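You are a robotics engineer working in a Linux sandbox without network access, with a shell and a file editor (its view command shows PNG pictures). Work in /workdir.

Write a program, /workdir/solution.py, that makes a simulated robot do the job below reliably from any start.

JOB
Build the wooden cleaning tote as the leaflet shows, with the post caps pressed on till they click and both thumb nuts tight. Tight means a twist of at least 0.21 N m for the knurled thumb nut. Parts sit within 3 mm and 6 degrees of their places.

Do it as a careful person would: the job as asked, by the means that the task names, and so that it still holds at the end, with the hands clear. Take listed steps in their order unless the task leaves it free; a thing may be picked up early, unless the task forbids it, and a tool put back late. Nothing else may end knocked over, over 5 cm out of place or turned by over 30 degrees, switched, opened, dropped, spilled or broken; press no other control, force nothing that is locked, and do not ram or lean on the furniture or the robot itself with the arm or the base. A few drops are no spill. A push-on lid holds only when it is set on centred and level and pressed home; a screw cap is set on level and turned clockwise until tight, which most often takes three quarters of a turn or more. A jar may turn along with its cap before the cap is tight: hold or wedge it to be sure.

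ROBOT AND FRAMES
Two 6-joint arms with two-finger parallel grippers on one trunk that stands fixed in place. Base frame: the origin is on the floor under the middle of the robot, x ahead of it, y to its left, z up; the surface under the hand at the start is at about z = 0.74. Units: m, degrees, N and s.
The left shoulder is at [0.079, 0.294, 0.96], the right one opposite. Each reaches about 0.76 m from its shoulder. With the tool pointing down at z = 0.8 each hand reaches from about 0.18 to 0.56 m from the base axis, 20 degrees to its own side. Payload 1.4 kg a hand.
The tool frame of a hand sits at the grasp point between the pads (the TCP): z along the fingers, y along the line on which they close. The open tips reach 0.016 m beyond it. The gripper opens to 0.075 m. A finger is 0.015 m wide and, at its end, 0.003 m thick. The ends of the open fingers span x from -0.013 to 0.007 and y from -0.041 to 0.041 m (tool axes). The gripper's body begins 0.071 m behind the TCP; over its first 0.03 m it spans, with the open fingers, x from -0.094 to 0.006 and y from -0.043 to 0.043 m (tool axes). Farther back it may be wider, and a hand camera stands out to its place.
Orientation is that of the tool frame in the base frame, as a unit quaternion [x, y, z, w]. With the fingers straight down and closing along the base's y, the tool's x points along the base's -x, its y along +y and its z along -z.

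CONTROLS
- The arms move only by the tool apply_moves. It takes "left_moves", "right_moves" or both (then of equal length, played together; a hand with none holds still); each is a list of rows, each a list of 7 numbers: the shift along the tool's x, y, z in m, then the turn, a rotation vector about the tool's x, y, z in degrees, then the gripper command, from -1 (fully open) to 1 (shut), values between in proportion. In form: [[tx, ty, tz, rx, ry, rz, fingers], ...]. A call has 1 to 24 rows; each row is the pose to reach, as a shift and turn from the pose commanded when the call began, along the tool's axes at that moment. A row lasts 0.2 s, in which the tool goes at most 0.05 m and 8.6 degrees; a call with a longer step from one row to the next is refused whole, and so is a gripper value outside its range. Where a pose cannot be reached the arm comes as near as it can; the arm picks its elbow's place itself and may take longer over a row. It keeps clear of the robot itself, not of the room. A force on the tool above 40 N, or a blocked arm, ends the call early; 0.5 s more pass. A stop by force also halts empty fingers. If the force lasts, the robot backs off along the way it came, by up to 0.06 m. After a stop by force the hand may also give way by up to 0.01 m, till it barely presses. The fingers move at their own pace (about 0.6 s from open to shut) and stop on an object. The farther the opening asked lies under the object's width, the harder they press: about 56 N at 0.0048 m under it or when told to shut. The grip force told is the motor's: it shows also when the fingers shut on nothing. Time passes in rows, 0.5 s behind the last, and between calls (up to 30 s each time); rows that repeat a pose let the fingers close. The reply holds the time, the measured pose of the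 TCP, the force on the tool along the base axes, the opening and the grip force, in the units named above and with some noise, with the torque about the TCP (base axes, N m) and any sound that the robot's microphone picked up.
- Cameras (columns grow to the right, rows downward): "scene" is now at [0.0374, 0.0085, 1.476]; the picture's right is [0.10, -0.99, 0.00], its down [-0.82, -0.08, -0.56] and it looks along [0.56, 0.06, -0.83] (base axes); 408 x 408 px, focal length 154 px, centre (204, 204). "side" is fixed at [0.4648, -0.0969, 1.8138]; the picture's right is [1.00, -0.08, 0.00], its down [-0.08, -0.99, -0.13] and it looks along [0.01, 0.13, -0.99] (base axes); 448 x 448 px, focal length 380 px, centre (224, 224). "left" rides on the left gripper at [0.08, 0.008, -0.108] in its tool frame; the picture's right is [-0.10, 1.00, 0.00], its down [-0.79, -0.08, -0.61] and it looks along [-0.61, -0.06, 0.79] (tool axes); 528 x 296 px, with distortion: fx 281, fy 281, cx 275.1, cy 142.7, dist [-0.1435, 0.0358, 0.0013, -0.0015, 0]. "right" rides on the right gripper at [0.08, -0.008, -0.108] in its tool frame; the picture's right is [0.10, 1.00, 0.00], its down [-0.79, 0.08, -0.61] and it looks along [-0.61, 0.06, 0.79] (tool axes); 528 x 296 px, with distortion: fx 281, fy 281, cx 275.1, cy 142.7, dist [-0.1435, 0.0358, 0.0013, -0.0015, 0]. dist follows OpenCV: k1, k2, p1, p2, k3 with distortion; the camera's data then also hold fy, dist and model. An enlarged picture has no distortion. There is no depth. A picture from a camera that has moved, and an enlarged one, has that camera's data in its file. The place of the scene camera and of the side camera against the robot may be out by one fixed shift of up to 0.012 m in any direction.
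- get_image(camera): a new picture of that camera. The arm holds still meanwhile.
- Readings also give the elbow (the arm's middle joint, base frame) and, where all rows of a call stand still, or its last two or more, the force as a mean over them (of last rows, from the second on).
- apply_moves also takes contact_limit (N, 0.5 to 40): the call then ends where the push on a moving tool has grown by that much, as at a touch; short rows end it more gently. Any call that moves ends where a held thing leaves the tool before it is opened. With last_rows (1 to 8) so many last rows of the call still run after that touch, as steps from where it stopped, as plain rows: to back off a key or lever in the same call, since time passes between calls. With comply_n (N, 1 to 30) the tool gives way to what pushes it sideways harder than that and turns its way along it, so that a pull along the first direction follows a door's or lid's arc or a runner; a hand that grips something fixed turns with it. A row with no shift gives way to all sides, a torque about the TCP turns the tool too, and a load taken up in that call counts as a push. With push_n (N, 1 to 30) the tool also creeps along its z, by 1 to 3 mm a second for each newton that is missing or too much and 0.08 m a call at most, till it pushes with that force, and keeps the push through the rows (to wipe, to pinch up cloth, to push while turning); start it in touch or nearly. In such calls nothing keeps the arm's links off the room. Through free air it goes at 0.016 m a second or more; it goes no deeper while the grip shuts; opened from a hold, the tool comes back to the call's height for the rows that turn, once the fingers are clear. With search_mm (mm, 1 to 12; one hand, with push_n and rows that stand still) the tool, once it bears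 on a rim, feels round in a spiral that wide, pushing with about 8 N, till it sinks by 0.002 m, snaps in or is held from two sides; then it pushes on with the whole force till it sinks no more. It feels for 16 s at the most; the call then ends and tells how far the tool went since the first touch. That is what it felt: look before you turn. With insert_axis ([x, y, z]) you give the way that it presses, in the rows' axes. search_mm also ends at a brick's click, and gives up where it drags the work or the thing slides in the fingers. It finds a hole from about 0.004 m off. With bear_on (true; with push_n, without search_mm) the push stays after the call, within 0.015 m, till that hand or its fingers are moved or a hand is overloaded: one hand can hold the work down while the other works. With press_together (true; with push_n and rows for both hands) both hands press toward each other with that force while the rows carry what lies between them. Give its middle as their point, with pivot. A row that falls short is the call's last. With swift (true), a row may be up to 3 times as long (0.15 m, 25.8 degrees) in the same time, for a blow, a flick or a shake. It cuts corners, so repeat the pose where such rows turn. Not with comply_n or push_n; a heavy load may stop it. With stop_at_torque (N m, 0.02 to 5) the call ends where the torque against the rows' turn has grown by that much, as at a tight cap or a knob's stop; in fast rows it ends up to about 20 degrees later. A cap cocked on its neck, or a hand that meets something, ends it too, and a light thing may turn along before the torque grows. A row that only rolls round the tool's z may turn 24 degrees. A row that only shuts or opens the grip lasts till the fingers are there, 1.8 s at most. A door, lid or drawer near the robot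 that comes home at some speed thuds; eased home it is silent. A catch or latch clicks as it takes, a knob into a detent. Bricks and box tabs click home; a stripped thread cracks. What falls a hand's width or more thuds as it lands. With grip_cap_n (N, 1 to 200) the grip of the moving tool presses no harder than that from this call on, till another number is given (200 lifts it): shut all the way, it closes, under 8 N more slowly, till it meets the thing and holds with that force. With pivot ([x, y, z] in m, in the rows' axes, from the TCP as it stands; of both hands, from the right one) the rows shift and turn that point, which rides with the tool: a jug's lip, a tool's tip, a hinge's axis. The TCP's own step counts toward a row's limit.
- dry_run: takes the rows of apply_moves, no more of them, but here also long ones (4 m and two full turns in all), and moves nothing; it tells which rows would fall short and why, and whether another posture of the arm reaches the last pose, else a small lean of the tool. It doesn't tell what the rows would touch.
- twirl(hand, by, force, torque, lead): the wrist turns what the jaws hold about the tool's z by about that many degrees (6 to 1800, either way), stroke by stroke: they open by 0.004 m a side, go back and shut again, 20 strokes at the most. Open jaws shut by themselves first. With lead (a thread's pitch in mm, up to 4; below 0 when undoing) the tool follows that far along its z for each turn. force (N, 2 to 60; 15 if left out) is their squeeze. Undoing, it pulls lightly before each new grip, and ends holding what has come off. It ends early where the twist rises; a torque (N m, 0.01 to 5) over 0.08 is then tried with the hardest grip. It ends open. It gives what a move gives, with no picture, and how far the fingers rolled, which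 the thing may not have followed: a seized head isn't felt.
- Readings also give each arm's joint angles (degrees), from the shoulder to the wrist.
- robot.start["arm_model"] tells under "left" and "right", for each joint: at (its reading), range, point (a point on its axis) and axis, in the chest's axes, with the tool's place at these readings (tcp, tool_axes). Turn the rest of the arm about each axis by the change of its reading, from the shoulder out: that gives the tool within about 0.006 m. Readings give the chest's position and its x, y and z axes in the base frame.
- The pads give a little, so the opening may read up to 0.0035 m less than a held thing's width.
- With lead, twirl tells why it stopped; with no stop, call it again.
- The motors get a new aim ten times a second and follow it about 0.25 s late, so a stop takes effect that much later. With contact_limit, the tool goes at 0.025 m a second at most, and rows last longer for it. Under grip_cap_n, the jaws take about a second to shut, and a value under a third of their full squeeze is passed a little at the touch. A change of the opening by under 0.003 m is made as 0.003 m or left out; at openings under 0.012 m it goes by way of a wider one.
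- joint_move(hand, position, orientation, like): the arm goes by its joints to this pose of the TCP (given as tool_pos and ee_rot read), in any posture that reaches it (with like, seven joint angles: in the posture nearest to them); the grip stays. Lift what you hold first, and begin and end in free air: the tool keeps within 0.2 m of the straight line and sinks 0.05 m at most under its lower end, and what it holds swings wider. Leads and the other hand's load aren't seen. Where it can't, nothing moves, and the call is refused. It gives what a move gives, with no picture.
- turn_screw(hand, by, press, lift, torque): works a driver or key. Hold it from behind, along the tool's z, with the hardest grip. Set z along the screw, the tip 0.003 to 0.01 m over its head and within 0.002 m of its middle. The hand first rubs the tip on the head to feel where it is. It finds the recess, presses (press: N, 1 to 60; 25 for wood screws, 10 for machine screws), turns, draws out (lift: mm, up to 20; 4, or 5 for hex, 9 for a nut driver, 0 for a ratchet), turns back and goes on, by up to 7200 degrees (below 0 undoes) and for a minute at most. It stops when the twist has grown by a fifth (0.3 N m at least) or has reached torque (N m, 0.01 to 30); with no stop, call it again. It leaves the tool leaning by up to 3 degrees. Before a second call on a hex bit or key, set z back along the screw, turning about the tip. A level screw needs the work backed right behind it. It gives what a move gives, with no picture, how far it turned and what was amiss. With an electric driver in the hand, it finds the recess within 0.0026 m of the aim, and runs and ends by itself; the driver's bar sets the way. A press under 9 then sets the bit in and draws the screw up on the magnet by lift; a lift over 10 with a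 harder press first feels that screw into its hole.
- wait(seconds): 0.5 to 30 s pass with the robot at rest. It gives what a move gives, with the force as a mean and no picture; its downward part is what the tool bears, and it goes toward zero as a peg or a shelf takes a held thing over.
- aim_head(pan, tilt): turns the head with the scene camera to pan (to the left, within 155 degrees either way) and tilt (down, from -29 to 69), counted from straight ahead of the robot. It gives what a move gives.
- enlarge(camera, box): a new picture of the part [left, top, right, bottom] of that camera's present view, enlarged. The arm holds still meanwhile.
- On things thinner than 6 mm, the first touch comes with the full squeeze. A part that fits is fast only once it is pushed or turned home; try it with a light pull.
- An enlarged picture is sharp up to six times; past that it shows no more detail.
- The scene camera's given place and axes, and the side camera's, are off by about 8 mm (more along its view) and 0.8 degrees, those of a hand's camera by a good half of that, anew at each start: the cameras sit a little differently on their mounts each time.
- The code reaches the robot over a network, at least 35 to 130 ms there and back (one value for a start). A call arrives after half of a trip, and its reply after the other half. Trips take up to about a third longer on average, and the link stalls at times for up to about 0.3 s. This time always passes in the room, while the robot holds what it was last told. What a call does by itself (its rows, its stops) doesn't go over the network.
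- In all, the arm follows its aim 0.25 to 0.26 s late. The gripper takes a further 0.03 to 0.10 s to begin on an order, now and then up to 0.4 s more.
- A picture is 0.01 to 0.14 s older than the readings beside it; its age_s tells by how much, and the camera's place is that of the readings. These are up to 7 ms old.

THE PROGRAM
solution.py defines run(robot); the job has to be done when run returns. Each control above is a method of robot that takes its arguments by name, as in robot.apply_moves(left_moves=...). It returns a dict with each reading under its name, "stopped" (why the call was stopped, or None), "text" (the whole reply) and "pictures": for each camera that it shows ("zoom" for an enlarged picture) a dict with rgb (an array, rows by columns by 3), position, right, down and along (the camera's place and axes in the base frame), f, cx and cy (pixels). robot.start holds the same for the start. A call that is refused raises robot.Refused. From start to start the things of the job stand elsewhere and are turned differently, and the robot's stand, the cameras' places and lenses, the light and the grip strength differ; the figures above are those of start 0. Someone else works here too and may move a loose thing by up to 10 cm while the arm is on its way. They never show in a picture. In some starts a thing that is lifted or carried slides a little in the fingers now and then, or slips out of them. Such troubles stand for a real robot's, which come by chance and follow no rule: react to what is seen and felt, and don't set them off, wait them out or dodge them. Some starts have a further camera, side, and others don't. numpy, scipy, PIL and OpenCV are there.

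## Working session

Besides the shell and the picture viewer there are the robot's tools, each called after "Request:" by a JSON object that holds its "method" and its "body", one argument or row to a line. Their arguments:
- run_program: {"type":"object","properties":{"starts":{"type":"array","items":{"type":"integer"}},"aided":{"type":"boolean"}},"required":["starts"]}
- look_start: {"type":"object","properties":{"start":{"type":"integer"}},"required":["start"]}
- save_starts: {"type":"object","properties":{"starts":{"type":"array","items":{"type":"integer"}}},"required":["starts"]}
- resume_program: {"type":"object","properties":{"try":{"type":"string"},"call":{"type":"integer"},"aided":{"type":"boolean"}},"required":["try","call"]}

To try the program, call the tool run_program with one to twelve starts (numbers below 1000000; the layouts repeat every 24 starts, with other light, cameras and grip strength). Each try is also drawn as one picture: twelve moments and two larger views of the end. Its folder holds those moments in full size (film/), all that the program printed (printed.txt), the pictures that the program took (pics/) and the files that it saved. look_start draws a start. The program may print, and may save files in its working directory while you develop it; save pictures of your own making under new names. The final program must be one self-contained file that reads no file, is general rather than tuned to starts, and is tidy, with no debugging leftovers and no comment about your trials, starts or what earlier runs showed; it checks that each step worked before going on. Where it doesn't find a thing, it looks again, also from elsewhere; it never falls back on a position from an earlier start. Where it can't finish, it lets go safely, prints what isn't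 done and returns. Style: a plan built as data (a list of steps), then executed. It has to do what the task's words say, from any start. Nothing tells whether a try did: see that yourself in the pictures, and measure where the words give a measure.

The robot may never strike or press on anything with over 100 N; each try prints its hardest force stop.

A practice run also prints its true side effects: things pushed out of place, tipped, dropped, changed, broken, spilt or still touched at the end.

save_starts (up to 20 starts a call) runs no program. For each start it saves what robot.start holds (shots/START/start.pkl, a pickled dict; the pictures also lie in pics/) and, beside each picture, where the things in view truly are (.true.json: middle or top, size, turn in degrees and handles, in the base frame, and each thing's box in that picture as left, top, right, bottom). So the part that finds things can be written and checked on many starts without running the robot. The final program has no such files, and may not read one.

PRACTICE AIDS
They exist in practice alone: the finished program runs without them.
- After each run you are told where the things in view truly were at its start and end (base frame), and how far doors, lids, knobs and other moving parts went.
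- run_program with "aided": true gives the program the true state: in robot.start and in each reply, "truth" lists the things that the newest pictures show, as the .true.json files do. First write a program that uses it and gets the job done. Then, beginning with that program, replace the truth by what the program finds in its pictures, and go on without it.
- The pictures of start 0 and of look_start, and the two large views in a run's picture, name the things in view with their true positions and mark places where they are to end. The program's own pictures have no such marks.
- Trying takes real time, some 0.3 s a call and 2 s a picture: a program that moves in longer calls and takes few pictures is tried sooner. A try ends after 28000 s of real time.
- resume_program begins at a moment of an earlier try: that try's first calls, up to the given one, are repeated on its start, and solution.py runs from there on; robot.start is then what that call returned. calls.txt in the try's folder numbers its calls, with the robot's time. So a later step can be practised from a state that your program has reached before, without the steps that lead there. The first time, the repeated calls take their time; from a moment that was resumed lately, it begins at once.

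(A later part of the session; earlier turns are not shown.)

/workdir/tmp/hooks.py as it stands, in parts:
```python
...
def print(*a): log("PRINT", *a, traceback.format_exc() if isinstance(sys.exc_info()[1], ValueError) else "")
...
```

Request:
{"method": "run_program", "body": {
  "starts": [48,49,50,51,52,53,55,56,57,58,59,63]
}}

```text
start 48: the program ran to its end; ended at 2286 s after 1484 calls; force stops 0; side effects: none; picture: runs/030_start48/film.png
truly, at the start (base frame, m): tote base middle [0.555, 0.2, 0.834], turned 174.0 degrees; grooved post middle [0.477, -0.415, 0.78], turned -153.0 degrees; grooved post middle [0.426, 0.074, 0.78], turned 12.0 degrees; grooved post middle [0.38, -0.199, 0.78], turned 14.0 degrees; grooved post middle [0.405, -0.099, 0.78], turned -70.0 degrees; tote panel middle [0.352, 0.427, 0.783], turned -106.0 degrees; tote panel middle [0.417, 0.408, 0.783], turned -106.0 degrees; tote panel middle [0.45, 0.399, 0.783], turned -106.0 degrees; tote panel middle [0.548, 0.37, 0.783], turned -106.0 degrees; tote panel middle [0.385, 0.418, 0.783], turned -106.0 degrees; tote panel middle [0.515, 0.38, 0.783], turned -106.0 degrees; tote panel middle [0.483, 0.389, 0.783], turned -106.0 degrees; handle bar middle [0.355, 0.063, 0.747], turned -12.0 degrees; post cap middle [0.572, -0.044, 0.751], turned -98.0 degrees; post cap middle [0.323, -0.157, 0.751], turned 132.0 degrees; post cap middle [0.522, 0.03, 0.751], turned -33.0 degrees
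truly, at the end (base frame, m): tote base middle [0.37, 0.078, 0.834], turned -98.0 degrees; grooved post middle [0.409, -0.038, 0.79], turned -7.0 degrees; grooved post middle [0.33, 0.194, 0.79], turned -8.0 degrees; grooved post middle [0.301, -0.024, 0.79], turned 82.0 degrees; grooved post middle [0.439, 0.18, 0.79], turned -97.0 degrees; tote panel middle [0.308, 0.031, 0.792], turned 82.0 degrees; tote panel middle [0.431, 0.126, 0.792], turned 82.0 degrees; tote panel middle [0.323, 0.14, 0.792], turned 82.0 degrees; tote panel middle [0.417, 0.017, 0.792], turned 82.0 degrees; tote panel middle [0.385, 0.186, 0.792], turned 172.0 degrees; tote panel middle [0.355, -0.032, 0.792], turned 172.0 degrees; tote panel middle [0.37, 0.078, 0.792], turned 172.0 degrees; handle bar middle [0.369, 0.078, 0.912], turned 82.0 degrees; post cap middle [0.409, -0.038, 0.841], turned 13.0 degrees; post cap middle [0.33, 0.195, 0.841], turned 154.0 degrees; post cap middle [0.439, 0.18, 0.841], turned -71.0 degrees

start 49: the program ran to its end; ended at 1934 s after 1222 calls; force stops 0; side effects: none; picture: runs/030_start49/film.png
truly, at the start (base frame, m): tote base middle [0.486, 0.091, 0.834], turned 86.0 degrees; grooved post middle [0.408, -0.158, 0.78], turned 142.0 degrees; grooved post middle [0.432, -0.236, 0.78], turned 118.0 degrees; grooved post middle [0.322, -0.232, 0.78], turned -141.0 degrees; grooved post middle [0.498, -0.184, 0.78], turned 175.0 degrees; tote panel middle [0.423, 0.412, 0.783], turned -95.0 degrees; tote panel middle [0.491, 0.407, 0.783], turned -95.0 degrees; tote panel middle [0.525, 0.404, 0.783], turned -95.0 degrees; tote panel middle [0.627, 0.396, 0.783], turned -95.0 degrees; tote panel middle [0.457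, 0.41, 0.783], turned -95.0 degrees; tote panel middle [0.593, 0.399, 0.783], turned -95.0 degrees; tote panel middle [0.559, 0.401, 0.783], turned -95.0 degrees; handle bar middle [0.359, 0.233, 0.747], turned -174.0 degrees; post cap middle [0.269, -0.244, 0.751], turned 22.0 degrees; post cap middle [0.522, -0.125, 0.751], turned -98.0 degrees; post cap middle [0.546, -0.176, 0.751], turned 121.0 degrees
truly, at the end (base frame, m): tote base middle [0.383, 0.088, 0.834], turned 84.0 degrees; grooved post middle [0.426, -0.026, 0.79], turned 175.0 degrees; grooved post middle [0.448, 0.193, 0.79], turned 173.0 degrees; grooved post middle [0.318, -0.016, 0.79], turned 174.0 degrees; grooved post middle [0.339, 0.203, 0.79], turned 85.0 degrees; tote panel middle [0.334, 0.148, 0.792], turned -96.0 degrees; tote panel middle [0.323, 0.038, 0.792], turned 84.0 degrees; tote panel middle [0.432, 0.028, 0.792], turned 84.0 degrees; tote panel middle [0.442, 0.138, 0.792], turned 85.0 degrees; tote panel middle [0.372, -0.022, 0.792], turned 175.0 degrees; tote panel middle [0.393, 0.198, 0.792], turned 175.0 degrees; tote panel middle [0.383, 0.088, 0.792], turned 175.0 degrees; handle bar middle [0.384, 0.088, 0.912], turned -96.0 degrees; post cap middle [0.427, -0.027, 0.841], turned -75.0 degrees; post cap middle [0.448, 0.192, 0.841], turned 61.0 degrees; post cap middle [0.339, 0.203, 0.841], turned 41.0 degrees

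start 50: the program ran to its end; ended at 1507 s after 993 calls; force stops 0; side effects: none; picture: runs/030_start50/film.png
truly, at the start (base frame, m): tote base middle [0.399, -0.01, 0.834], turned 89.0 degrees; grooved post middle [0.323, -0.423, 0.78], turned -146.0 degrees; grooved post middle [0.384, -0.198, 0.78], turned 112.0 degrees; grooved post middle [0.253, -0.213, 0.78], turned 57.0 degrees; grooved post middle [0.354, -0.252, 0.78], turned 90.0 degrees; tote panel middle [0.33, 0.225, 0.783], turned -90.0 degrees; tote panel middle [0.398, 0.225, 0.783], turned -90.0 degrees; tote panel middle [0.432, 0.225, 0.783], turned -90.0 degrees; tote panel middle [0.534, 0.224, 0.783], turned -90.0 degrees; tote panel middle [0.364, 0.225, 0.783], turned -90.0 degrees; tote panel middle [0.5, 0.225, 0.783], turned -90.0 degrees; tote panel middle [0.466, 0.225, 0.783], turned -90.0 degrees; handle bar middle [0.626, -0.034, 0.747], turned -83.0 degrees; post cap middle [0.546, -0.406, 0.751], turned 32.0 degrees; post cap middle [0.252, -0.323, 0.751], turned 106.0 degrees; post cap middle [0.555, -0.295, 0.751], turned -140.0 degrees
truly, at the end (base frame, m): tote base middle [0.329, 0.014, 0.834], turned 88.0 degrees; grooved post middle [0.279, 0.125, 0.79], turned 178.0 degrees; grooved post middle [0.381, -0.099, 0.79], turned 88.0 degrees; grooved post middle [0.271, -0.094, 0.79], turned 88.0 degrees; grooved post middle [0.388, 0.122, 0.79], turned 89.0 degrees; tote panel middle [0.386, 0.067, 0.792], turned -93.0 degrees; tote panel middle [0.273, -0.039, 0.792], turned -92.0 degrees; tote panel middle [0.382, -0.043, 0.792], turned -92.0 degrees; tote panel middle [0.277, 0.071, 0.792], turned 88.0 degrees; tote panel middle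 [0.326, -0.096, 0.792], turned -3.0 degrees; tote panel middle [0.334, 0.124, 0.792], turned -2.0 degrees; tote panel middle [0.33, 0.014, 0.792], turned 178.0 degrees; handle bar middle [0.33, 0.014, 0.912], turned -92.0 degrees; post cap middle [0.271, -0.094, 0.841], turned -106.0 degrees; post cap middle [0.278, 0.125, 0.841], turned 135.0 degrees; post cap middle [0.388, 0.122, 0.841], turned -66.0 degrees

start 51: the program ran to its end; ended at 1776 s after 1196 calls; force stops 0; side effects: none; picture: runs/030_start51/film.png
truly, at the start (base frame, m): tote base middle [0.479, 0.013, 0.834], turned 95.0 degrees; grooved post middle [0.486, -0.489, 0.78], turned -111.0 degrees; grooved post middle [0.529, -0.252, 0.78], turned -130.0 degrees; grooved post middle [0.314, -0.208, 0.78], turned 140.0 degrees; grooved post middle [0.457, -0.2, 0.78], turned 98.0 degrees; tote panel middle [0.359, 0.313, 0.783], turned -102.0 degrees; tote panel middle [0.425, 0.299, 0.783], turned -102.0 degrees; tote panel middle [0.459, 0.292, 0.783], turned -102.0 degrees; tote panel middle [0.559, 0.271, 0.783], turned -102.0 degrees; tote panel middle [0.392, 0.306, 0.783], turned -102.0 degrees; tote panel middle [0.525, 0.278, 0.783], turned -102.0 degrees; tote panel middle [0.492, 0.285, 0.783], turned -102.0 degrees; handle bar middle [0.286, 0.027, 0.747], turned -142.0 degrees; post cap middle [0.431, -0.429, 0.751], turned 93.0 degrees; post cap middle [0.369, -0.353, 0.751], turned -153.0 degrees; post cap middle [0.269, -0.258, 0.751], turned -66.0 degrees
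truly, at the end (base frame, m): tote base middle [0.343, 0.006, 0.834], turned 94.0 degrees; grooved post middle [0.281, 0.112, 0.79], turned -87.0 degrees; grooved post middle [0.391, 0.119, 0.79], turned -86.0 degrees; grooved post middle [0.295, -0.107, 0.79], turned -176.0 degrees; grooved post middle [0.404, -0.101, 0.79], turned 93.0 degrees; tote panel middle [0.285, 0.057, 0.792], turned 94.0 degrees; tote panel middle [0.394, 0.064, 0.792], turned -87.0 degrees; tote panel middle [0.401, -0.045, 0.792], turned 93.0 degrees; tote panel middle [0.291, -0.052, 0.792], turned 94.0 degrees; tote panel middle [0.349, -0.104, 0.792], turned -176.0 degrees; tote panel middle [0.336, 0.115, 0.792], turned -177.0 degrees; tote panel middle [0.343, 0.005, 0.792], turned -177.0 degrees; handle bar middle [0.343, 0.006, 0.912], turned -87.0 degrees; post cap middle [0.281, 0.112, 0.841], turned 82.0 degrees; post cap middle [0.295, -0.108, 0.841], turned 135.0 degrees; post cap middle [0.404, -0.101, 0.841], turned -154.0 degrees

start 52: the program ran to its end; ended at 1781 s after 1107 calls; force stops 0; side effects: none; picture: runs/030_start52/film.png
truly, at the start (base frame, m): tote base middle [0.54, -0.035, 0.834], turned -88.0 degrees; grooved post middle [0.658, 0.041, 0.78], turned -107.0 degrees; grooved post middle [0.458, -0.302, 0.78], turned 176.0 degrees; grooved post middle [0.39, -0.103, 0.78], turned -78.0 degrees; grooved post middle [0.488, -0.385, 0.78], turned -35.0 degrees; tote panel middle [0.449, 0.268, 0.783], turned -79.0 degrees; tote panel middle [0.516, 0.282, 0.783], turned -79.0 degrees; tote panel middle [0.55, 0.288, 0.783], turned -79.0 degrees; tote panel middle [0.65, 0.308, 0.783], turned -79.0 degrees; tote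 panel middle [0.483, 0.275, 0.783], turned -79.0 degrees; tote panel middle [0.616, 0.302, 0.783], turned -79.0 degrees; tote panel middle [0.583, 0.295, 0.783], turned -79.0 degrees; handle bar middle [0.396, -0.229, 0.747], turned 91.0 degrees; post cap middle [0.579, -0.433, 0.751], turned -68.0 degrees; post cap middle [0.341, -0.11, 0.751], turned 133.0 degrees; post cap middle [0.341, -0.324, 0.751], turned -89.0 degrees
truly, at the end (base frame, m): tote base middle [0.359, 0.03, 0.834], turned -88.0 degrees; grooved post middle [0.3, 0.138, 0.79], turned 2.0 degrees; grooved post middle [0.417, -0.078, 0.79], turned -178.0 degrees; grooved post middle [0.308, -0.082, 0.79], turned -178.0 degrees; grooved post middle [0.41, 0.141, 0.79], turned 3.0 degrees; tote panel middle [0.302, 0.083, 0.792], turned -88.0 degrees; tote panel middle [0.412, 0.087, 0.792], turned -88.0 degrees; tote panel middle [0.415, -0.023, 0.792], turned -88.0 degrees; tote panel middle [0.306, -0.026, 0.792], turned 92.0 degrees; tote panel middle [0.362, -0.08, 0.792], turned 2.0 degrees; tote panel middle [0.355, 0.139, 0.792], turned 2.0 degrees; tote panel middle [0.359, 0.03, 0.792], turned 2.0 degrees; handle bar middle [0.36, 0.03, 0.912], turned 92.0 degrees; post cap middle [0.301, 0.138, 0.841], turned 9.0 degrees; post cap middle [0.41, 0.142, 0.841], turned 134.0 degrees; post cap middle [0.307, -0.082, 0.841], turned -132.0 degrees

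start 53: the program ran to its end; ended at 1640 s after 1053 calls; force stops 0; side effects: none; picture: runs/030_start53/film.png
truly, at the start (base frame, m): tote base middle [0.426, 0.154, 0.834], turned -89.0 degrees; grooved post middle [0.375, -0.326, 0.78], turned -78.0 degrees; grooved post middle [0.376, -0.096, 0.78], turned 69.0 degrees; grooved post middle [0.487, -0.244, 0.78], turned -103.0 degrees; grooved post middle [0.226, 0.013, 0.78], turned 45.0 degrees; tote panel middle [0.285, 0.366, 0.783], turned -92.0 degrees; tote panel middle [0.353, 0.363, 0.783], turned -92.0 degrees; tote panel middle [0.387, 0.362, 0.783], turned -92.0 degrees; tote panel middle [0.489, 0.357, 0.783], turned -92.0 degrees; tote panel middle [0.319, 0.365, 0.783], turned -92.0 degrees; tote panel middle [0.455, 0.359, 0.783], turned -92.0 degrees; tote panel middle [0.421, 0.36, 0.783], turned -92.0 degrees; handle bar middle [0.252, 0.146, 0.747], turned -1.0 degrees; post cap middle [0.495, -0.368, 0.751], turned -49.0 degrees; post cap middle [0.378, -0.425, 0.751], turned -33.0 degrees; post cap middle [0.472, -0.056, 0.751], turned 149.0 degrees
truly, at the end (base frame, m): tote base middle [0.368, 0.119, 0.834], turned -105.0 degrees; grooved post middle [0.343, 0.239, 0.79], turned 76.0 degrees; grooved post middle [0.393, -0.001, 0.79], turned 75.0 degrees; grooved post middle [0.287, 0.026, 0.79], turned -105.0 degrees; grooved post middle [0.449, 0.212, 0.79], turned 75.0 degrees; tote panel middle [0.434, 0.158, 0.792], turned -105.0 degrees; tote panel middle [0.301, 0.08, 0.792], turned 75.0 degrees; tote panel middle [0.407, 0.052, 0.792], turned 76.0 degrees; tote panel middle [0.329, 0.185, 0.792], turned -105.0 degrees; tote panel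 middle [0.341, 0.012, 0.792], turned 166.0 degrees; tote panel middle [0.396, 0.225, 0.792], turned 165.0 degrees; tote panel middle [0.368, 0.119, 0.792], turned 165.0 degrees; handle bar middle [0.367, 0.119, 0.912], turned -104.0 degrees; post cap middle [0.342, 0.239, 0.841], turned -48.0 degrees; post cap middle [0.449, 0.211, 0.841], turned -137.0 degrees; post cap middle [0.393, -0.002, 0.841], turned 151.0 degrees

start 55: the program ran to its end; ended at 1797 s after 1134 calls; force stops 0; side effects: none; picture: runs/030_start55/film.png
truly, at the start (base frame, m): tote base middle [0.521, 0.039, 0.834], turned -91.0 degrees; grooved post middle [0.362, -0.265, 0.78], turned 122.0 degrees; grooved post middle [0.485, -0.135, 0.78], turned 37.0 degrees; grooved post middle [0.504, -0.291, 0.78], turned -89.0 degrees; grooved post middle [0.357, 0.024, 0.78], turned -103.0 degrees; tote panel middle [0.463, 0.339, 0.783], turned -76.0 degrees; tote panel middle [0.528, 0.356, 0.783], turned -76.0 degrees; tote panel middle [0.561, 0.364, 0.783], turned -76.0 degrees; tote panel middle [0.66, 0.39, 0.783], turned -76.0 degrees; tote panel middle [0.496, 0.347, 0.783], turned -76.0 degrees; tote panel middle [0.627, 0.381, 0.783], turned -76.0 degrees; tote panel middle [0.594, 0.373, 0.783], turned -76.0 degrees; handle bar middle [0.36, 0.198, 0.747], turned -136.0 degrees; post cap middle [0.431, -0.246, 0.751], turned 172.0 degrees; post cap middle [0.616, -0.306, 0.751], turned 80.0 degrees; post cap middle [0.32, 0.086, 0.751], turned -154.0 degrees
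truly, at the end (base frame, m): tote base middle [0.358, 0.118, 0.834], turned -93.0 degrees; grooved post middle [0.417, 0.225, 0.79], turned -2.0 degrees; grooved post middle [0.297, 0.011, 0.79], turned 87.0 degrees; grooved post middle [0.307, 0.23, 0.79], turned 177.0 degrees; grooved post middle [0.407, 0.006, 0.79], turned -2.0 degrees; tote panel middle [0.415, 0.171, 0.792], turned 87.0 degrees; tote panel middle [0.3, 0.066, 0.792], turned 87.0 degrees; tote panel middle [0.409, 0.061, 0.792], turned 87.0 degrees; tote panel middle [0.305, 0.175, 0.792], turned -92.0 degrees; tote panel middle [0.352, 0.008, 0.792], turned -3.0 degrees; tote panel middle [0.363, 0.227, 0.792], turned -3.0 degrees; tote panel middle [0.358, 0.118, 0.792], turned -3.0 degrees; handle bar middle [0.358, 0.118, 0.912], turned -92.0 degrees; post cap middle [0.407, 0.006, 0.841], turned -41.0 degrees; post cap middle [0.308, 0.23, 0.841], turned 79.0 degrees; post cap middle [0.298, 0.011, 0.841], turned -98.0 degrees

start 56: the program ran to its end; ended at 1819 s after 1178 calls; force stops 0; side effects: none; picture: runs/030_start56/film.png
truly, at the start (base frame, m): tote base middle [0.554, 0.162, 0.834], turned -21.0 degrees; grooved post middle [0.354, -0.047, 0.78], turned 14.0 degrees; grooved post middle [0.464, -0.19, 0.78], turned 19.0 degrees; grooved post middle [0.506, -0.345, 0.78], turned -76.0 degrees; grooved post middle [0.284, -0.413, 0.78], turned 30.0 degrees; tote panel middle [0.31, 0.356, 0.783], turned -78.0 degrees; tote panel middle [0.376, 0.37, 0.783], turned -78.0 degrees; tote panel middle [0.41, 0.377, 0.783], turned -78.0 degrees; tote panel middle [0.51, 0.397, 0.783], turned -78.0 degrees; tote panel middle [0.343, 0.363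, 0.783], turned -78.0 degrees; tote panel middle [0.476, 0.39, 0.783], turned -78.0 degrees; tote panel middle [0.443, 0.383, 0.783], turned -78.0 degrees; handle bar middle [0.298, 0.099, 0.747], turned -9.0 degrees; post cap middle [0.267, -0.187, 0.751], turned -145.0 degrees; post cap middle [0.349, -0.388, 0.751], turned -43.0 degrees; post cap middle [0.41, -0.287, 0.751], turned 61.0 degrees
truly, at the end (base frame, m): tote base middle [0.34, 0.143, 0.834], turned -95.0 degrees; grooved post middle [0.386, 0.028, 0.79], turned -5.0 degrees; grooved post middle [0.276, 0.037, 0.79], turned -5.0 degrees; grooved post middle [0.404, 0.248, 0.79], turned 174.0 degrees; grooved post middle [0.294, 0.256, 0.79], turned -4.0 degrees; tote panel middle [0.4, 0.192, 0.792], turned 85.0 degrees; tote panel middle [0.281, 0.093, 0.792], turned 85.0 degrees; tote panel middle [0.391, 0.083, 0.792], turned 85.0 degrees; tote panel middle [0.29, 0.201, 0.792], turned -95.0 degrees; tote panel middle [0.331, 0.032, 0.792], turned -5.0 degrees; tote panel middle [0.35, 0.252, 0.792], turned -4.0 degrees; tote panel middle [0.34, 0.143, 0.792], turned 175.0 degrees; handle bar middle [0.341, 0.142, 0.912], turned 85.0 degrees; post cap middle [0.385, 0.028, 0.841], turned 103.0 degrees; post cap middle [0.294, 0.257, 0.841], turned -167.0 degrees; post cap middle [0.276, 0.038, 0.841], turned 42.0 degrees

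start 57: the program ran to its end; ended at 1547 s after 1019 calls; force stops 0; side effects: none; picture: runs/030_start57/film.png
truly, at the start (base frame, m): tote base middle [0.396, 0.187, 0.834], turned 3.0 degrees; grooved post middle [0.212, -0.213, 0.78], turned 172.0 degrees; grooved post middle [0.184, 0.056, 0.78], turned 6.0 degrees; grooved post middle [0.242, -0.026, 0.78], turned -144.0 degrees; grooved post middle [0.438, 0.071, 0.78], turned 2.0 degrees; tote panel middle [0.188, 0.426, 0.783], turned -89.0 degrees; tote panel middle [0.256, 0.426, 0.783], turned -89.0 degrees; tote panel middle [0.29, 0.427, 0.783], turned -89.0 degrees; tote panel middle [0.392, 0.428, 0.783], turned -89.0 degrees; tote panel middle [0.222, 0.426, 0.783], turned -89.0 degrees; tote panel middle [0.358, 0.428, 0.783], turned -89.0 degrees; tote panel middle [0.324, 0.427, 0.783], turned -89.0 degrees; handle bar middle [0.244, 0.314, 0.747], turned 88.0 degrees; post cap middle [0.359, 0.016, 0.751], turned 119.0 degrees; post cap middle [0.363, -0.096, 0.751], turned -28.0 degrees; post cap middle [0.366, -0.203, 0.751], turned -124.0 degrees
truly, at the end (base frame, m): tote base middle [0.396, 0.186, 0.834], turned 2.0 degrees; grooved post middle [0.289, 0.126, 0.79], turned -178.0 degrees; grooved post middle [0.285, 0.236, 0.79], turned 92.0 degrees; grooved post middle [0.504, 0.245, 0.79], turned -88.0 degrees; grooved post middle [0.508, 0.135, 0.79], turned -88.0 degrees; tote panel middle [0.339, 0.239, 0.792], turned -178.0 degrees; tote panel middle [0.453, 0.134, 0.792], turned -178.0 degrees; tote panel middle [0.45, 0.243, 0.792], turned -178.0 degrees; tote panel middle [0.344, 0.129, 0.792], turned -177.0 degrees; tote panel middle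 [0.287, 0.182, 0.792], turned 92.0 degrees; tote panel middle [0.506, 0.191, 0.792], turned -88.0 degrees; tote panel middle [0.397, 0.186, 0.792], turned 93.0 degrees; handle bar middle [0.396, 0.186, 0.912], turned -178.0 degrees; post cap middle [0.504, 0.246, 0.841], turned 30.0 degrees; post cap middle [0.508, 0.136, 0.841], turned -56.0 degrees; post cap middle [0.289, 0.127, 0.841], turned 44.0 degrees

start 58: the program ran to its end; ended at 1758 s after 1157 calls; force stops 0; side effects: none; picture: runs/030_start58/film.png
truly, at the start (base frame, m): tote base middle [0.51, 0.13, 0.834], turned -90.0 degrees; grooved post middle [0.67, 0.092, 0.78], turned -129.0 degrees; grooved post middle [0.346, 0.119, 0.78], turned -39.0 degrees; grooved post middle [0.3, -0.107, 0.78], turned -21.0 degrees; grooved post middle [0.645, 0.199, 0.78], turned 5.0 degrees; tote panel middle [0.46, 0.418, 0.783], turned -117.0 degrees; tote panel middle [0.52, 0.386, 0.783], turned -117.0 degrees; tote panel middle [0.551, 0.371, 0.783], turned -117.0 degrees; tote panel middle [0.641, 0.324, 0.783], turned -117.0 degrees; tote panel middle [0.49, 0.402, 0.783], turned -117.0 degrees; tote panel middle [0.611, 0.339, 0.783], turned -117.0 degrees; tote panel middle [0.581, 0.355, 0.783], turned -117.0 degrees; handle bar middle [0.339, 0.24, 0.747], turned -18.0 degrees; post cap middle [0.501, -0.232, 0.751], turned 113.0 degrees; post cap middle [0.388, -0.126, 0.751], turned 178.0 degrees; post cap middle [0.502, -0.373, 0.751], turned -38.0 degrees
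truly, at the end (base frame, m): tote base middle [0.426, 0.143, 0.834], turned -120.0 degrees; grooved post middle [0.433, 0.266, 0.79], turned -119.0 degrees; grooved post middle [0.42, 0.02, 0.79], turned 61.0 degrees; grooved post middle [0.324, 0.074, 0.79], turned 149.0 degrees; grooved post middle [0.528, 0.212, 0.79], turned -30.0 degrees; tote panel middle [0.501, 0.163, 0.792], turned -119.0 degrees; tote panel middle [0.351, 0.122, 0.792], turned 61.0 degrees; tote panel middle [0.447, 0.068, 0.792], turned 61.0 degrees; tote panel middle [0.406, 0.218, 0.792], turned -120.0 degrees; tote panel middle [0.372, 0.047, 0.792], turned 151.0 degrees; tote panel middle [0.48, 0.239, 0.792], turned 150.0 degrees; tote panel middle [0.426, 0.144, 0.792], turned 150.0 degrees; handle bar middle [0.427, 0.143, 0.912], turned -119.0 degrees; post cap middle [0.528, 0.212, 0.841], turned 10.0 degrees; post cap middle [0.419, 0.02, 0.841], turned -33.0 degrees; post cap middle [0.433, 0.266, 0.841], turned -113.0 degrees

start 59: the program ran to its end; ended at 1866 s after 1147 calls; force stops 0; side effects: none; picture: runs/030_start59/film.png
truly, at the start (base frame, m): tote base middle [0.468, 0.039, 0.834], turned 170.0 degrees; grooved post middle [0.196, -0.378, 0.752], turned 178.0 degrees; grooved post middle [0.201, -0.342, 0.78], turned -117.0 degrees; grooved post middle [0.269, 0.033, 0.78], turned 69.0 degrees; grooved post middle [0.471, -0.253, 0.78], turned 172.0 degrees; tote panel middle [0.33, 0.284, 0.783], turned -105.0 degrees; tote panel middle [0.395, 0.267, 0.783], turned -105.0 degrees; tote panel middle [0.428, 0.258, 0.783], turned -105.0 degrees; tote panel middle [0.527, 0.232, 0.783], turned -105.0 degrees; tote panel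 middle [0.363, 0.275, 0.783], turned -105.0 degrees; tote panel middle [0.494, 0.241, 0.783], turned -105.0 degrees; tote panel middle [0.461, 0.249, 0.783], turned -105.0 degrees; handle bar middle [0.217, -0.08, 0.747], turned 63.0 degrees; post cap middle [0.463, -0.2, 0.751], turned 115.0 degrees; post cap middle [0.217, -0.162, 0.751], turned -163.0 degrees; post cap middle [0.438, -0.389, 0.751], turned -97.0 degrees
truly, at the end (base frame, m): tote base middle [0.336, 0.06, 0.834], turned -92.0 degrees; grooved post middle [0.387, -0.052, 0.79], turned 179.0 degrees; grooved post middle [0.277, -0.049, 0.79], turned -92.0 degrees; grooved post middle [0.284, 0.171, 0.79], turned 86.0 degrees; grooved post middle [0.394, 0.167, 0.79], turned 88.0 degrees; tote panel middle [0.279, 0.007, 0.792], turned -92.0 degrees; tote panel middle [0.392, 0.113, 0.792], turned 88.0 degrees; tote panel middle [0.282, 0.116, 0.792], turned 88.0 degrees; tote panel middle [0.389, 0.003, 0.792], turned 88.0 degrees; tote panel middle [0.339, 0.169, 0.792], turned 178.0 degrees; tote panel middle [0.331, -0.051, 0.792], turned 178.0 degrees; tote panel middle [0.336, 0.06, 0.792], turned 178.0 degrees; handle bar middle [0.335, 0.06, 0.912], turned -92.0 degrees; post cap middle [0.284, 0.171, 0.841], turned 68.0 degrees; post cap middle [0.394, 0.168, 0.841], turned -72.0 degrees; post cap middle [0.387, -0.052, 0.841], turned -23.0 degrees

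start 63: the program ran to its end; ended at 1769 s after 1109 calls; force stops 0; side effects: none; picture: runs/030_start63/film.png
truly, at the start (base frame, m): tote base middle [0.479, 0.062, 0.834], turned -157.0 degrees; grooved post middle [0.464, -0.316, 0.78], turned -54.0 degrees; grooved post middle [0.466, -0.092, 0.78], turned -89.0 degrees; grooved post middle [0.298, -0.272, 0.78], turned 93.0 degrees; grooved post middle [0.369, -0.121, 0.78], turned 16.0 degrees; tote panel middle [0.217, 0.309, 0.783], turned -108.0 degrees; tote panel middle [0.281, 0.288, 0.783], turned -108.0 degrees; tote panel middle [0.314, 0.277, 0.783], turned -108.0 degrees; tote panel middle [0.411, 0.246, 0.783], turned -108.0 degrees; tote panel middle [0.249, 0.298, 0.783], turned -108.0 degrees; tote panel middle [0.378, 0.256, 0.783], turned -108.0 degrees; tote panel middle [0.346, 0.267, 0.783], turned -108.0 degrees; handle bar middle [0.267, 0.047, 0.747], turned 1.0 degrees; post cap middle [0.411, -0.216, 0.751], turned -99.0 degrees; post cap middle [0.502, -0.38, 0.751], turned -143.0 degrees; post cap middle [0.209, -0.202, 0.751], turned -124.0 degrees
truly, at the end (base frame, m): tote base middle [0.38, 0.102, 0.834], turned -171.0 degrees; grooved post middle [0.281, 0.031, 0.79], turned 9.0 degrees; grooved post middle [0.263, 0.139, 0.79], turned 11.0 degrees; grooved post middle [0.497, 0.064, 0.79], turned 97.0 degrees; grooved post middle [0.481, 0.173, 0.79], turned 9.0 degrees; tote panel middle [0.317, 0.147, 0.792], turned -171.0 degrees; tote panel middle [0.443, 0.056, 0.792], turned -171.0 degrees; tote panel middle [0.426, 0.164, 0.792], turned -171.0 degrees; tote panel middle [0.335, 0.039, 0.792], turned 8.0 degrees; tote panel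 middle [0.273, 0.085, 0.792], turned 99.0 degrees; tote panel middle [0.49, 0.118, 0.792], turned 99.0 degrees; tote panel middle [0.381, 0.101, 0.792], turned 99.0 degrees; handle bar middle [0.38, 0.102, 0.912], turned 8.0 degrees; post cap middle [0.498, 0.064, 0.841], turned -105.0 degrees; post cap middle [0.263, 0.139, 0.841], turned -59.0 degrees; post cap middle [0.28, 0.03, 0.841], turned -163.0 degrees
```

```bash
cd /workdir; cat sm.sh; ./sm.sh 030 | cut -c1-200
```

```text
#!/bin/bash
# summary of a run: sm.sh NNN
for d in /workdir/runs/$1_start*; do echo "== ${d##*/} $(grep END $d/out.txt | tail -1)"; grep "PRINT\|CRASH\|left the tool\|heard: [^s]" $d/out.txt | grep -v "REPLY.*torque grew" | cut -c1-130 | sed 's/  */ /g' | awk '{k=$0; sub(/^[^]]*\]/,"",k); if(k!=p) print; p=k}' | head -${2:-14}; done
== 030_start48 [1484 2286] END real 3529 cpu 200
[ 469 689] PRINT put in the white side panel 4: the panel does not go in 
[1484 2286] PRINT The tote is built. 
== 030_start49 [1222 1934] END real 2935 cpu 224
[ 341 514] PRINT lay out the parts that the tote would hem in: something holds the hand back 
[1222 1934] PRINT The tote is built. 
== 030_start50 [ 993 1507] END real 2342 cpu 151
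[ 993 1507] PRINT The tote is built. 
== 030_start51 [1196 1776] END real 2817 cpu 174
[ 413 593] PRINT put in the white side panel 2: the panel does not go in 
[1196 1776] PRINT The tote is built. 
== 030_start52 [1107 1781] END real 2706 cpu 184
[ 259 399] PRINT put in the corner post 3: something has been moved 
[1107 1781] PRINT The tote is built. 
== 030_start53 [1053 1640] END real 2549 cpu 153
[1053 1640] PRINT The tote is built. 
== 030_start55 [1134 1797] END real 2768 cpu 196
[ 466 712] PRINT put in the white side panel 3: the panel is not as it was seen before 
[1134 1797] PRINT The tote is built. 
== 030_start56 [1178 1819] END real 2779 cpu 194
[ 94 164] PRINT set the base within reach: the base has to be gripped anew 
[ 828 1190] PRINT put in the handle bar: the bar is not in the fingers 
[1178 1819] PRINT The tote is built. 
== 030_start57 [1019 1547] END real 2453 cpu 172
[ 175 273] PRINT put in the corner post 4: the post stands otherwise than was thought 
[ 819 1218] REPLY apply_moves stopped in row 7 (right hand): the held thing left the tool; the commanded pose is now the measured 
[ 819 1218] PRINT screw on the thumb nut 2: the arm was stopped in row 7 (right hand): the held thing left the tool; the commanded
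[1019 1547] PRINT The tote is built. 
== 030_start58 [1157 1758] END real 2621 cpu 181
[ 434 631] PRINT put in the white side panel 3: the panel stands otherwise than was thought 
[ 619 877] PRINT put in the post cap 2: something has been moved 
[1157 1758] PRINT The tote is built. 
== 030_start59 [1147 1866] END real 2742 cpu 199
[ 140 231] PRINT set the base within reach: the base sticks 
[1147 1866] PRINT The tote is built. 
== 030_start63 [1109 1769] END real 2643 cpu 185
[ 614 931] PRINT put in the post cap 2: something has been moved 
[1109 1769] PRINT The tote is built. 
```

```bash
cd /workdir; for d in runs/030_start*; do echo "${d##*/}: $(grep -c 'heard.*\(snap\|click\)' $d/out.txt) clicks; $(grep ' prove ' $d/out.txt | sed 's/.*prove //; s/ F .*//' | tr '\n' ';') h: $(grep -B40 ' prove True' $d/out.txt | grep ' sight h' | awk '{print $(NF-6)}' | tail -1) $(grep -i 'crack\|thud' $d/out.txt | cut -c1-120 | head -3)"; done; ls runs/030_start57 | head -20; ls runs/030_start57/film; cat runs/030_start57/printed.txt | tail -5
```

```text
030_start48: 4 clicks; True Mz 0.45;True Mz 0.43; h: h 
030_start49: 4 clicks; True Mz 0.46;True Mz 0.48; h: h 
030_start50: 4 clicks; True Mz 0.46;True Mz 0.49; h: h 
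030_start51: 4 clicks; True Mz 0.49;True Mz 0.47; h: h 
030_start52: 4 clicks; True Mz 0.54;True Mz 0.43; h: 1.3 
030_start53: 4 clicks; True Mz 0.51;True Mz 0.47; h: h 
030_start55: 4 clicks; True Mz 0.45;True Mz 0.43; h: h 
030_start56: 4 clicks; False Mz 0.38;True Mz 0.48;True Mz 0.44; h: h 
030_start57: 4 clicks; True Mz 0.44;True Mz 0.46; h: h 
030_start58: 4 clicks; True Mz 0.45;True Mz 0.44; h: h 
030_start59: 4 clicks; False Mz 0.28;True Mz 0.61;True Mz 0.43; h: h 
030_start63: 4 clicks; True Mz 0.43;True Mz 0.55; h: h 
calls.txt
film
film.png
k0109.pkl
k0111.pkl
k0113.pkl
k0115.pkl
k0124.pkl
k0126.pkl
k0128.pkl
k0130.pkl
k0139.pkl
k0141.pkl
k0143.pkl
k0153.pkl
k0155.pkl
k0157.pkl
k0159.pkl
k0167.pkl
k0169.pkl
00_0s.png
01_73s.png
02_120s.png
03_179s.png
04_257s.png
05_361s.png
06_556s.png
07_765s.png
08_946s.png
09_1111s.png
10_1373s.png
11_1547s.png
```

View /workdir/runs/030_start57/film.png

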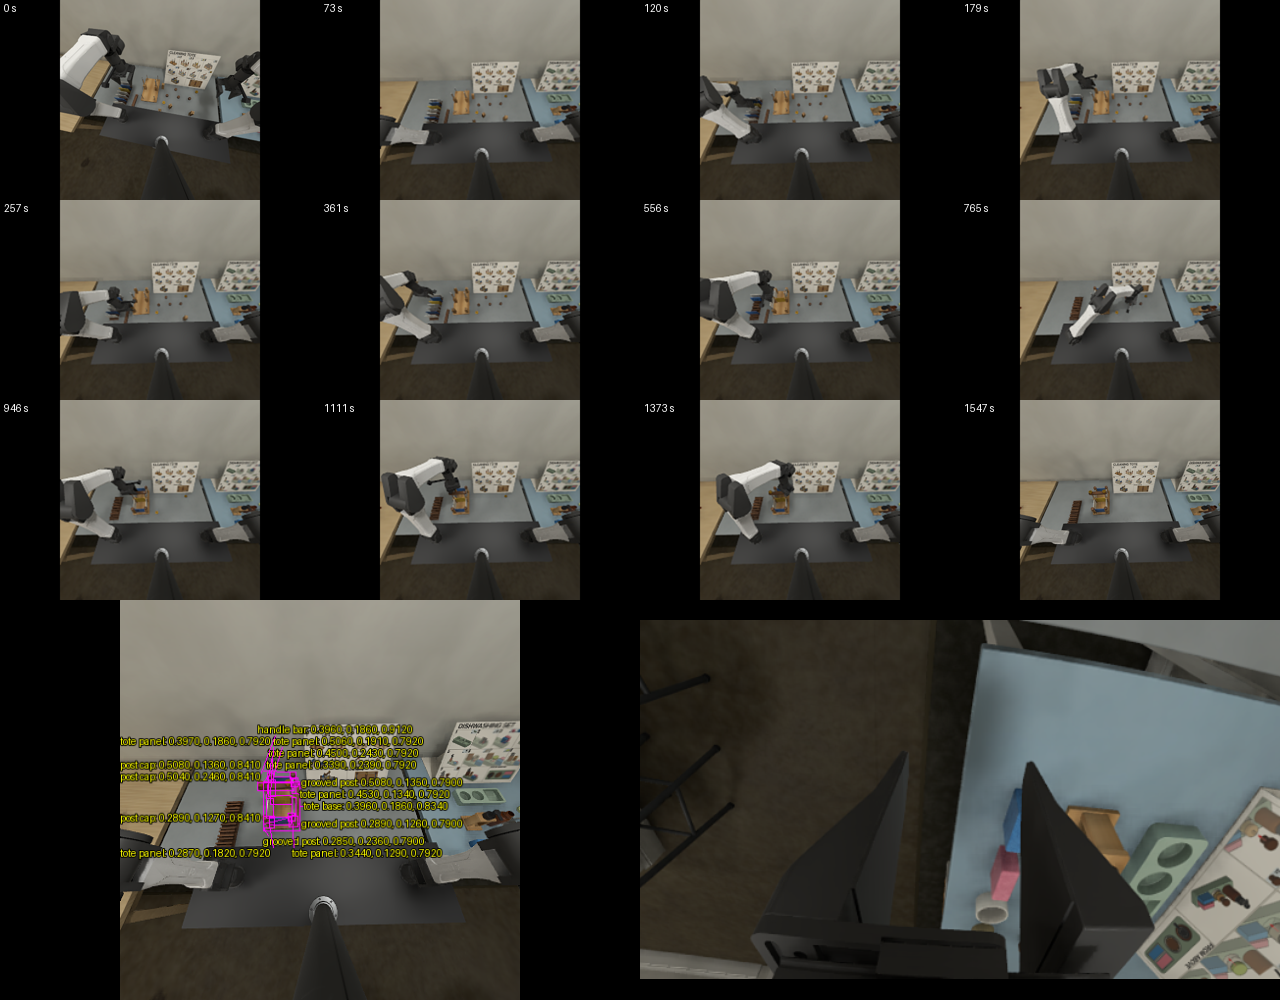

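```bash
cd /workdir; for d in runs/030_start*; do echo -n "${d##*/}: "; awk '/ sight h/{for(i=1;i<=NF;i++) if($i=="h") h=$(i+1)} / prove True/{printf "h=%s ", h}' $d/out.txt; echo; done
python3 - <<'E'
import glob,cv2,numpy as np,re
ims=[]
for d in sorted(glob.glob('/workdir/runs/030_start*')):
    im=cv2.imread(sorted(glob.glob(d+'/film/11_*.png'))[0])
    print(im.shape,end=' ')
    h,w=im.shape[:2]
    c=im[int(h*.36):int(h*.62),int(w*.30):int(w*.62)]
    c=cv2.resize(c,(400,325),interpolation=cv2.INTER_CUBIC)
    c=(255*(c/255.)**.7).astype(np.uint8)
    cv2.putText(c,d[-2:],(5,20),0,.7,(0,255,0),2); ims.append(c)
cv2.imwrite('/workdir/tmp/ends030.jpg',np.vstack([np.hstack(ims[i:i+4]) for i in (0,4,8)]))
E
grep -h "left the tool" -B4 runs/0[12]*_start*/out.txt runs/030*/out.txt | grep -v "PRINT" | cut -c1-130 | grep -v "see#\|route" | head -60
```

```text
030_start48: h=1.8 h=0.8 
030_start49: h=0.3 h=1.2 
030_start50: h=0.3 h=0.4 
030_start51: h=0.2 h=0.8 
030_start52: h=-0.7 h=1.3 
030_start53: h=0.3 h=0.3 
030_start55: h=0.2 h=2.1 
030_start56: h=0.3 h=0.3 
030_start57: h=-0.3 h=1.4 
030_start58: h=1.3 h=0.3 
030_start59: h=1.3 h=0.9 
030_start63: h=-1.0 h=0.3 
(400, 640, 3) (400, 640, 3) (400, 640, 3) (400, 640, 3) (400, 640, 3) (400, 640, 3) (400, 640, 3) (400, 640, 3) (400, 640, 3) (400, 640, 3) (400, 640, 3) (400, 640, 3) [ 261  461]  settle True [1.2 0.5 1.4] (0.0)
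[ 264  465]  settle True [ 0.4 -0.2  0.1] (0.0)
[ 265  466]  grip 26.5 (0.0)
[ 268  471] REPLY apply_moves stopped in row 4 (left hand): the held thing left the tool; the commanded pose is now the measured o
--
[ 357  470] STEP let go real 435 cpu 88
[ 357  470]  ferry nut 0.6 left [410. 515.] (0.2)
[ 358  497] REPLY apply_moves stopped in row 13 (left hand): the held thing left the tool; the commanded pose is now the measured 
--
[ 220  358]  grip 23.1 (0.0)
[ 224  366] REPLY apply_moves stopped in row 23 (right hand): the held thing left the tool; the commanded pose is now the measured
--
[ 750 1176]  settle True [1.2 0.1 2.2] (0.0)
[ 752 1179]  settle True [ 0.1 -0.6 -0.2] (0.0)
[ 753 1181]  grip 25.9 (0.0)
[ 755 1184] REPLY apply_moves stopped in row 6 (left hand): the held thing left the tool; the commanded pose is now the measured o
--
[ 106  197]  grip 26.8 (0.0)
[ 110  206] REPLY apply_moves stopped in row 22 (right hand): the held thing left the tool; the commanded pose is now the measured
--
[1004 1675]  grip 26.9 (0.0)
[1008 1682] REPLY apply_moves stopped in row 14 (right hand): the held thing left the tool; the commanded pose is now the measured
--
[ 828 1255]  settle True [-1.5  1.7  3.4] (0.0)
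[ 830 1260]  settle True [-0.2  0.3  0.6] (0.0)
[ 831 1261]  grip 26.2 (0.0)
[ 833 1264] REPLY apply_moves stopped in row 7 (right hand): the held thing left the tool; the commanded pose is now the measured 
--
[ 357  556]  settle True [-1.8 -0.3  2.6] (0.0)
[ 359  560]  settle True [-0.5  0.  -0.4] (0.0)
[ 360  561]  grip 26.7 (0.0)
[ 362  563] REPLY apply_moves stopped in row 7 (left hand): the held thing left the tool; the commanded pose is now the measured o
--
[ 984 1516]  grip 26.7 (0.0)
[ 988 1520] REPLY apply_moves stopped in row 6 (right hand): the held thing left the tool; the commanded pose is now the measured 
--
[ 224  362]  settle True [ 0.4 -1.1  0.6] (0.0)
[ 226  365]  settle True [1.2 0.2 0.8] (0.0)
[ 227  366]  grip 26.8 (0.0)
[ 229  369] REPLY apply_moves stopped in row 7 (right hand): the held thing left the tool; the commanded pose is now the measured 
--
[ 814 1211]  settle True [0.3 0.5 1.7] (0.0)
[ 816 1214]  settle True [-0.9 -0.   0.1] (0.0)
[ 817 1216]  grip 26.8 (0.0)
[ 819 1218] REPLY apply_moves stopped in row 7 (right hand): the held thing left the tool; the commanded pose is now the measured 
```

View /workdir/tmp/ends030.jpg

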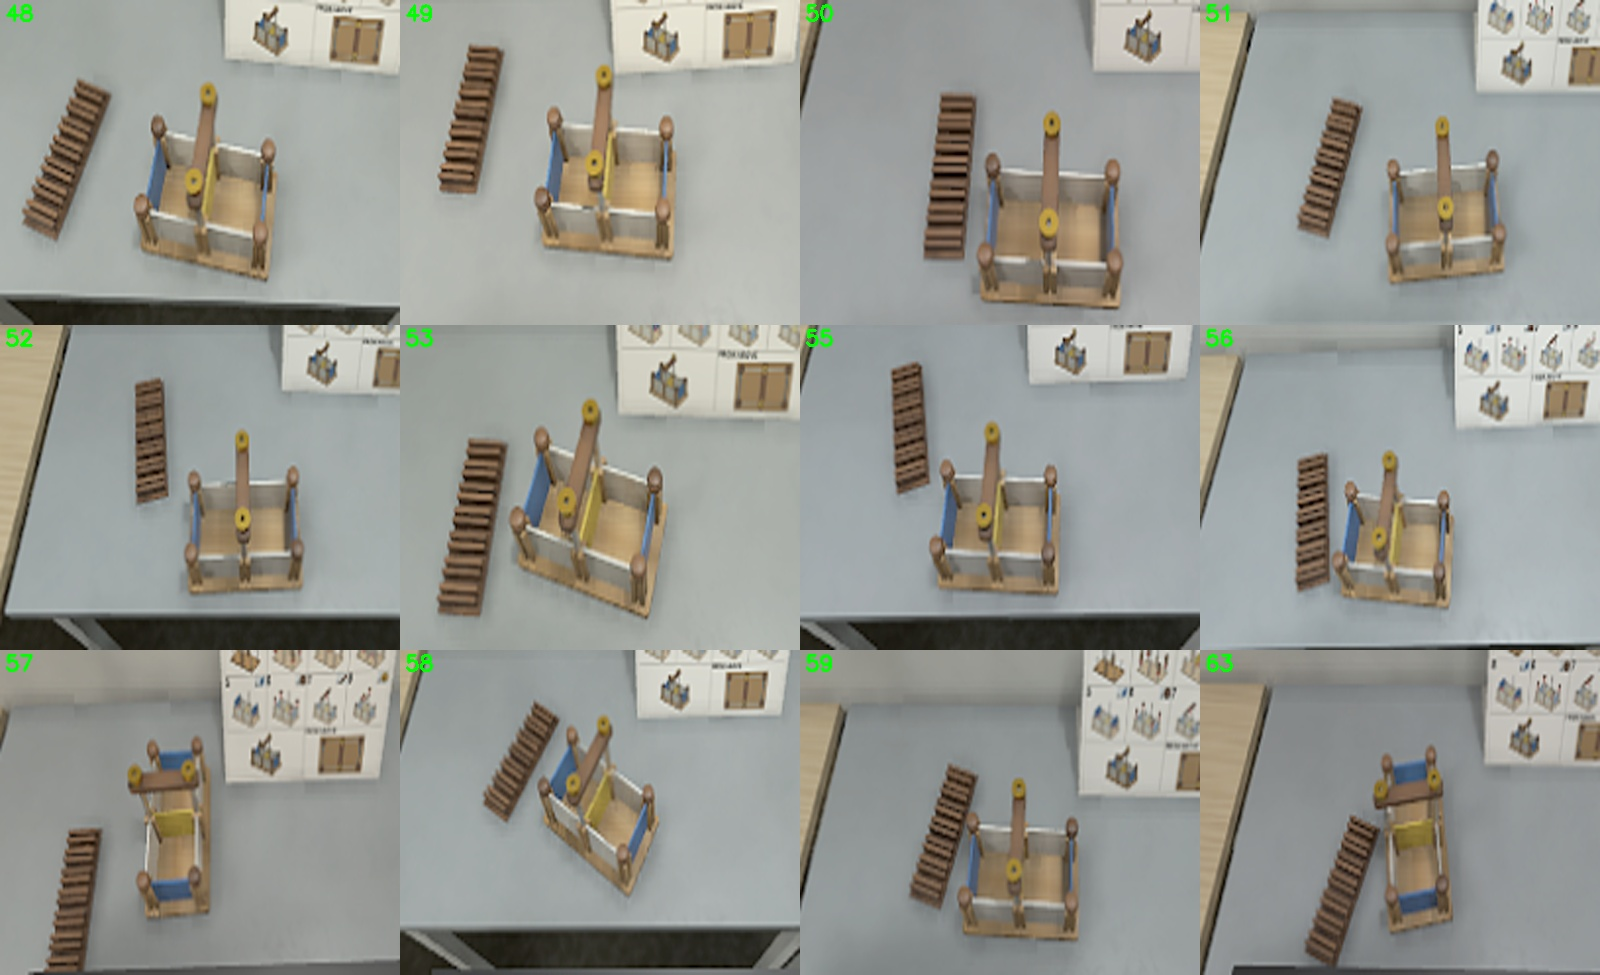

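```bash
cd /workdir; cat sh.sh; ./sh.sh 030 49 "holds the hand back" 14 12 | cut -c1-190; echo; ./sh.sh 030 56 "not in the fingers" 16 10 | cut -c1-190
```

```text
#!/bin/bash
# sh.sh RUN START pattern before after [nth]
f=/workdir/runs/$1_start$2/out.txt; n=$(grep -n "$3" $f | sed -n "${6:-1}p" | cut -d: -f1); sed -n "$((n-$4>0?n-$4:1)),$((n+$5))p" $f | sed 's/  */ /g; s/ M \[.*//; s/ tilt 0$//; s/\[ /[/g; s/ ([0-9.]*)$//' | cut -c1-150
[331 485] grip 40.0
[333 487] see#132 base True s0.74 e1339 su2 tier0/1 wood d [-1.2 0.3 1.2 0. 0. 0.1] 
[333 487] see#133 post True s0.76 e378 su1 tier0/1 None d [-0.2 -0.1 0.8 0.3 0.1 -1.6] 
[333 487] check_seat post [-0.2 -0.1 0.8]
[333 487] STEP lay out the parts that the tote would hem in real 711 cpu 79
[333 487] hemmed_in [('cap', array([278., 46.]))]
[333 487] ferry cap [278. 46.4] 2.9 left [350. -110.]
[333 487] route room 19 mid 40 10 via [-27 -20 109 78 2 37 -63 -8 122 38 0 -6]
[334 506] swing l p[277. 46. 813.] q[-50. 21. 120. 25. -4. -1.]
[335 506] see#134 cap True s0.73 e144 su1 tier0/1 brown d [0.2 -1.5 0.8 -0.2 -0.1 -0.1] 
[335 506] see#135 base True s0.67 e1141 su9 tier0/3 wood d [0.7 -1.8 -0.4 -0.2 -0. 0.2] 
[336 506] OVER cap up 1 False ['s0.75 e313', 's0.56 e147']
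[336 506] see#136 cap True s0.74 e305 su3 tier0/1 brown d [0.2 0.4 0.6 -0.1 0.1 0.1] 
[337 508] settle True [1.6 -0.9 3.3]
[341 514] PRINT lay out the parts that the tote would hem in: something holds the hand back 
[342 517] route room 22 mid 40 40 via [-38 -23 109 68 2 -26 61 -9 109 56 -11 -9]
[344 524] swing l p[79. 514. 978.] q[83. -2. 107. 76. -3. 4.]
[352 524] see#137 base True s0.78 e2923 su9 tier0/1 wood d [-0.1 -0.1 0.3 -0. 0.1 0.2] 
[352 524] see#138 leaflet True s0.89 e443 su1 tier0/1 None d [-0.2 -0. 0.1 -0. 0.1 -0. ] 
[352 524] see#139 rack True s0.53 e1043 su3 tier0/3 None d [1.9 0.9 0.1 0.1 -0. -0. ] 
[352 524] see#140 bar True s0.84 e281 su16 tier0/1 brown d [2.9 2.3 0.2 -0.1 0.1 -0.8] 
[352 524] see#141 nut True s0.84 e115 su0 tier0/1 yellow d [0. -0. 0. 0. -0. 0.] 
[352 524] see#142 nut True s0.85 e107 su0 tier0/1 yellow d [0. -0. -0.1 0. 0. 0. ] 
[352 524] see#143 cap True s0.88 e143 su0 tier0/1 brown d [0. -0. -0. -0. -0. 0.] 
[352 524] see#144 cap True s0.84 e141 su0 tier0/1 brown d [-0. 0. -0. 0. -0. 0.] 
[352 524] see#145 cap True s0.87 e125 su0 tier0/1 brown d [0. 0. -0. 0. -0. 0.] 
[352 524] see#146 cap True s0.86 e119 su0 tier0/1 brown d [-0. -0. -0.1 0. -0. 0. ] 

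[809 1161] swing r p[431. -60. 815.] q[31. 51. 68. 58. -0. 33.]
[810 1161] see#308 bar True s0.93 e255 su0 tier0/1 brown d [0. 0. -0.1 0. -0.1 0. ] 
[811 1163] settle True [-0.8 -0.2 2. -0.9 -0.2 2. ]
[813 1165] grip 47.9
[815 1167] see#309 bar True s0.86 e256 su2 tier0/1 brown d [0. -0.9 -0.8 0. 0.4 -0.2] 
[815 1167] carry 0.6 left
[815 1167] route room 33 mid 40 40 via [-6 6 83 75 2 29 -24 13 91 65 4 24]
[817 1174] swing r p[76. -514. 978.] q[-88. -6. 111. 71. -1. 2.]
[817 1174] route room 40 mid 39 33 via [47 -1 105 79 0 18 -16 5 81 79 -9 -21]
[819 1182] swing l p[428. -57. 812.] q[-43. 61. 50. 60. -9. -43.]
[820 1182] see#310 bar True s0.84 e337 su3 tier0/1 brown d [-0.4 -0.6 -2.4 0.1 0.2 -0.1] 
[820 1182] see#311 base True s0.67 e202 su1 tier1/3 blue d [-1.7 4.1 0.3 0.1 -0. -1.6] 
[821 1182] see#312 bar True s0.84 e312 su1 tier0/1 brown d [0.5 -0.1 0. -0. -0. 0. ] 
[822 1184] settle True [1.1 0.5 1.6]
[826 1189] settle True [0.2 -0.1 -1.2]
[827 1190] grip 0.0
[828 1190] PRINT put in the handle bar: the bar is not in the fingers 
[829 1191] grip 16.0
[830 1195] route room 40 mid 40 40 via [-1 40 60 73 -7 -29 42 18 84 74 -4 -14]
[832 1202] swing l p[78. 515. 976.] q[86. -1. 107. 77. 1. 0.]
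[840 1202] see#313 base True s0.67 e2848 su35 tier0/3 wood d [0.7 -5.3 1.2 -0.3 -0. 1.7] 
[840 1202] see#314 leaflet True s0.86 e443 su0 tier0/1 None d [-0.2 0. 0.1 0. 0.1 0. ] 
[840 1202] see#315 rack True s0.73 e1744 su48 tier0/1 None d [-3.2 -2.9 -0.2 -0.2 0.1 0.4] 
[840 1202] see#316 nut True s0.86 e125 su38 tier0/1 yellow d [1.7 -0.2 0.9 0.1 -0. 0. ] 
[840 1202] see#317 nut True s0.84 e113 su0 tier0/1 yellow d [0. 0. -0. -0. 0. 0.] 
[840 1202] see#318 bar True s0.82 e306 su1 tier0/1 brown d [-0. 0. -0.1 0.1 -0.1 0. ] 
[840 1202] find bar up 1 True [492.3 -16.1 748.5]
```

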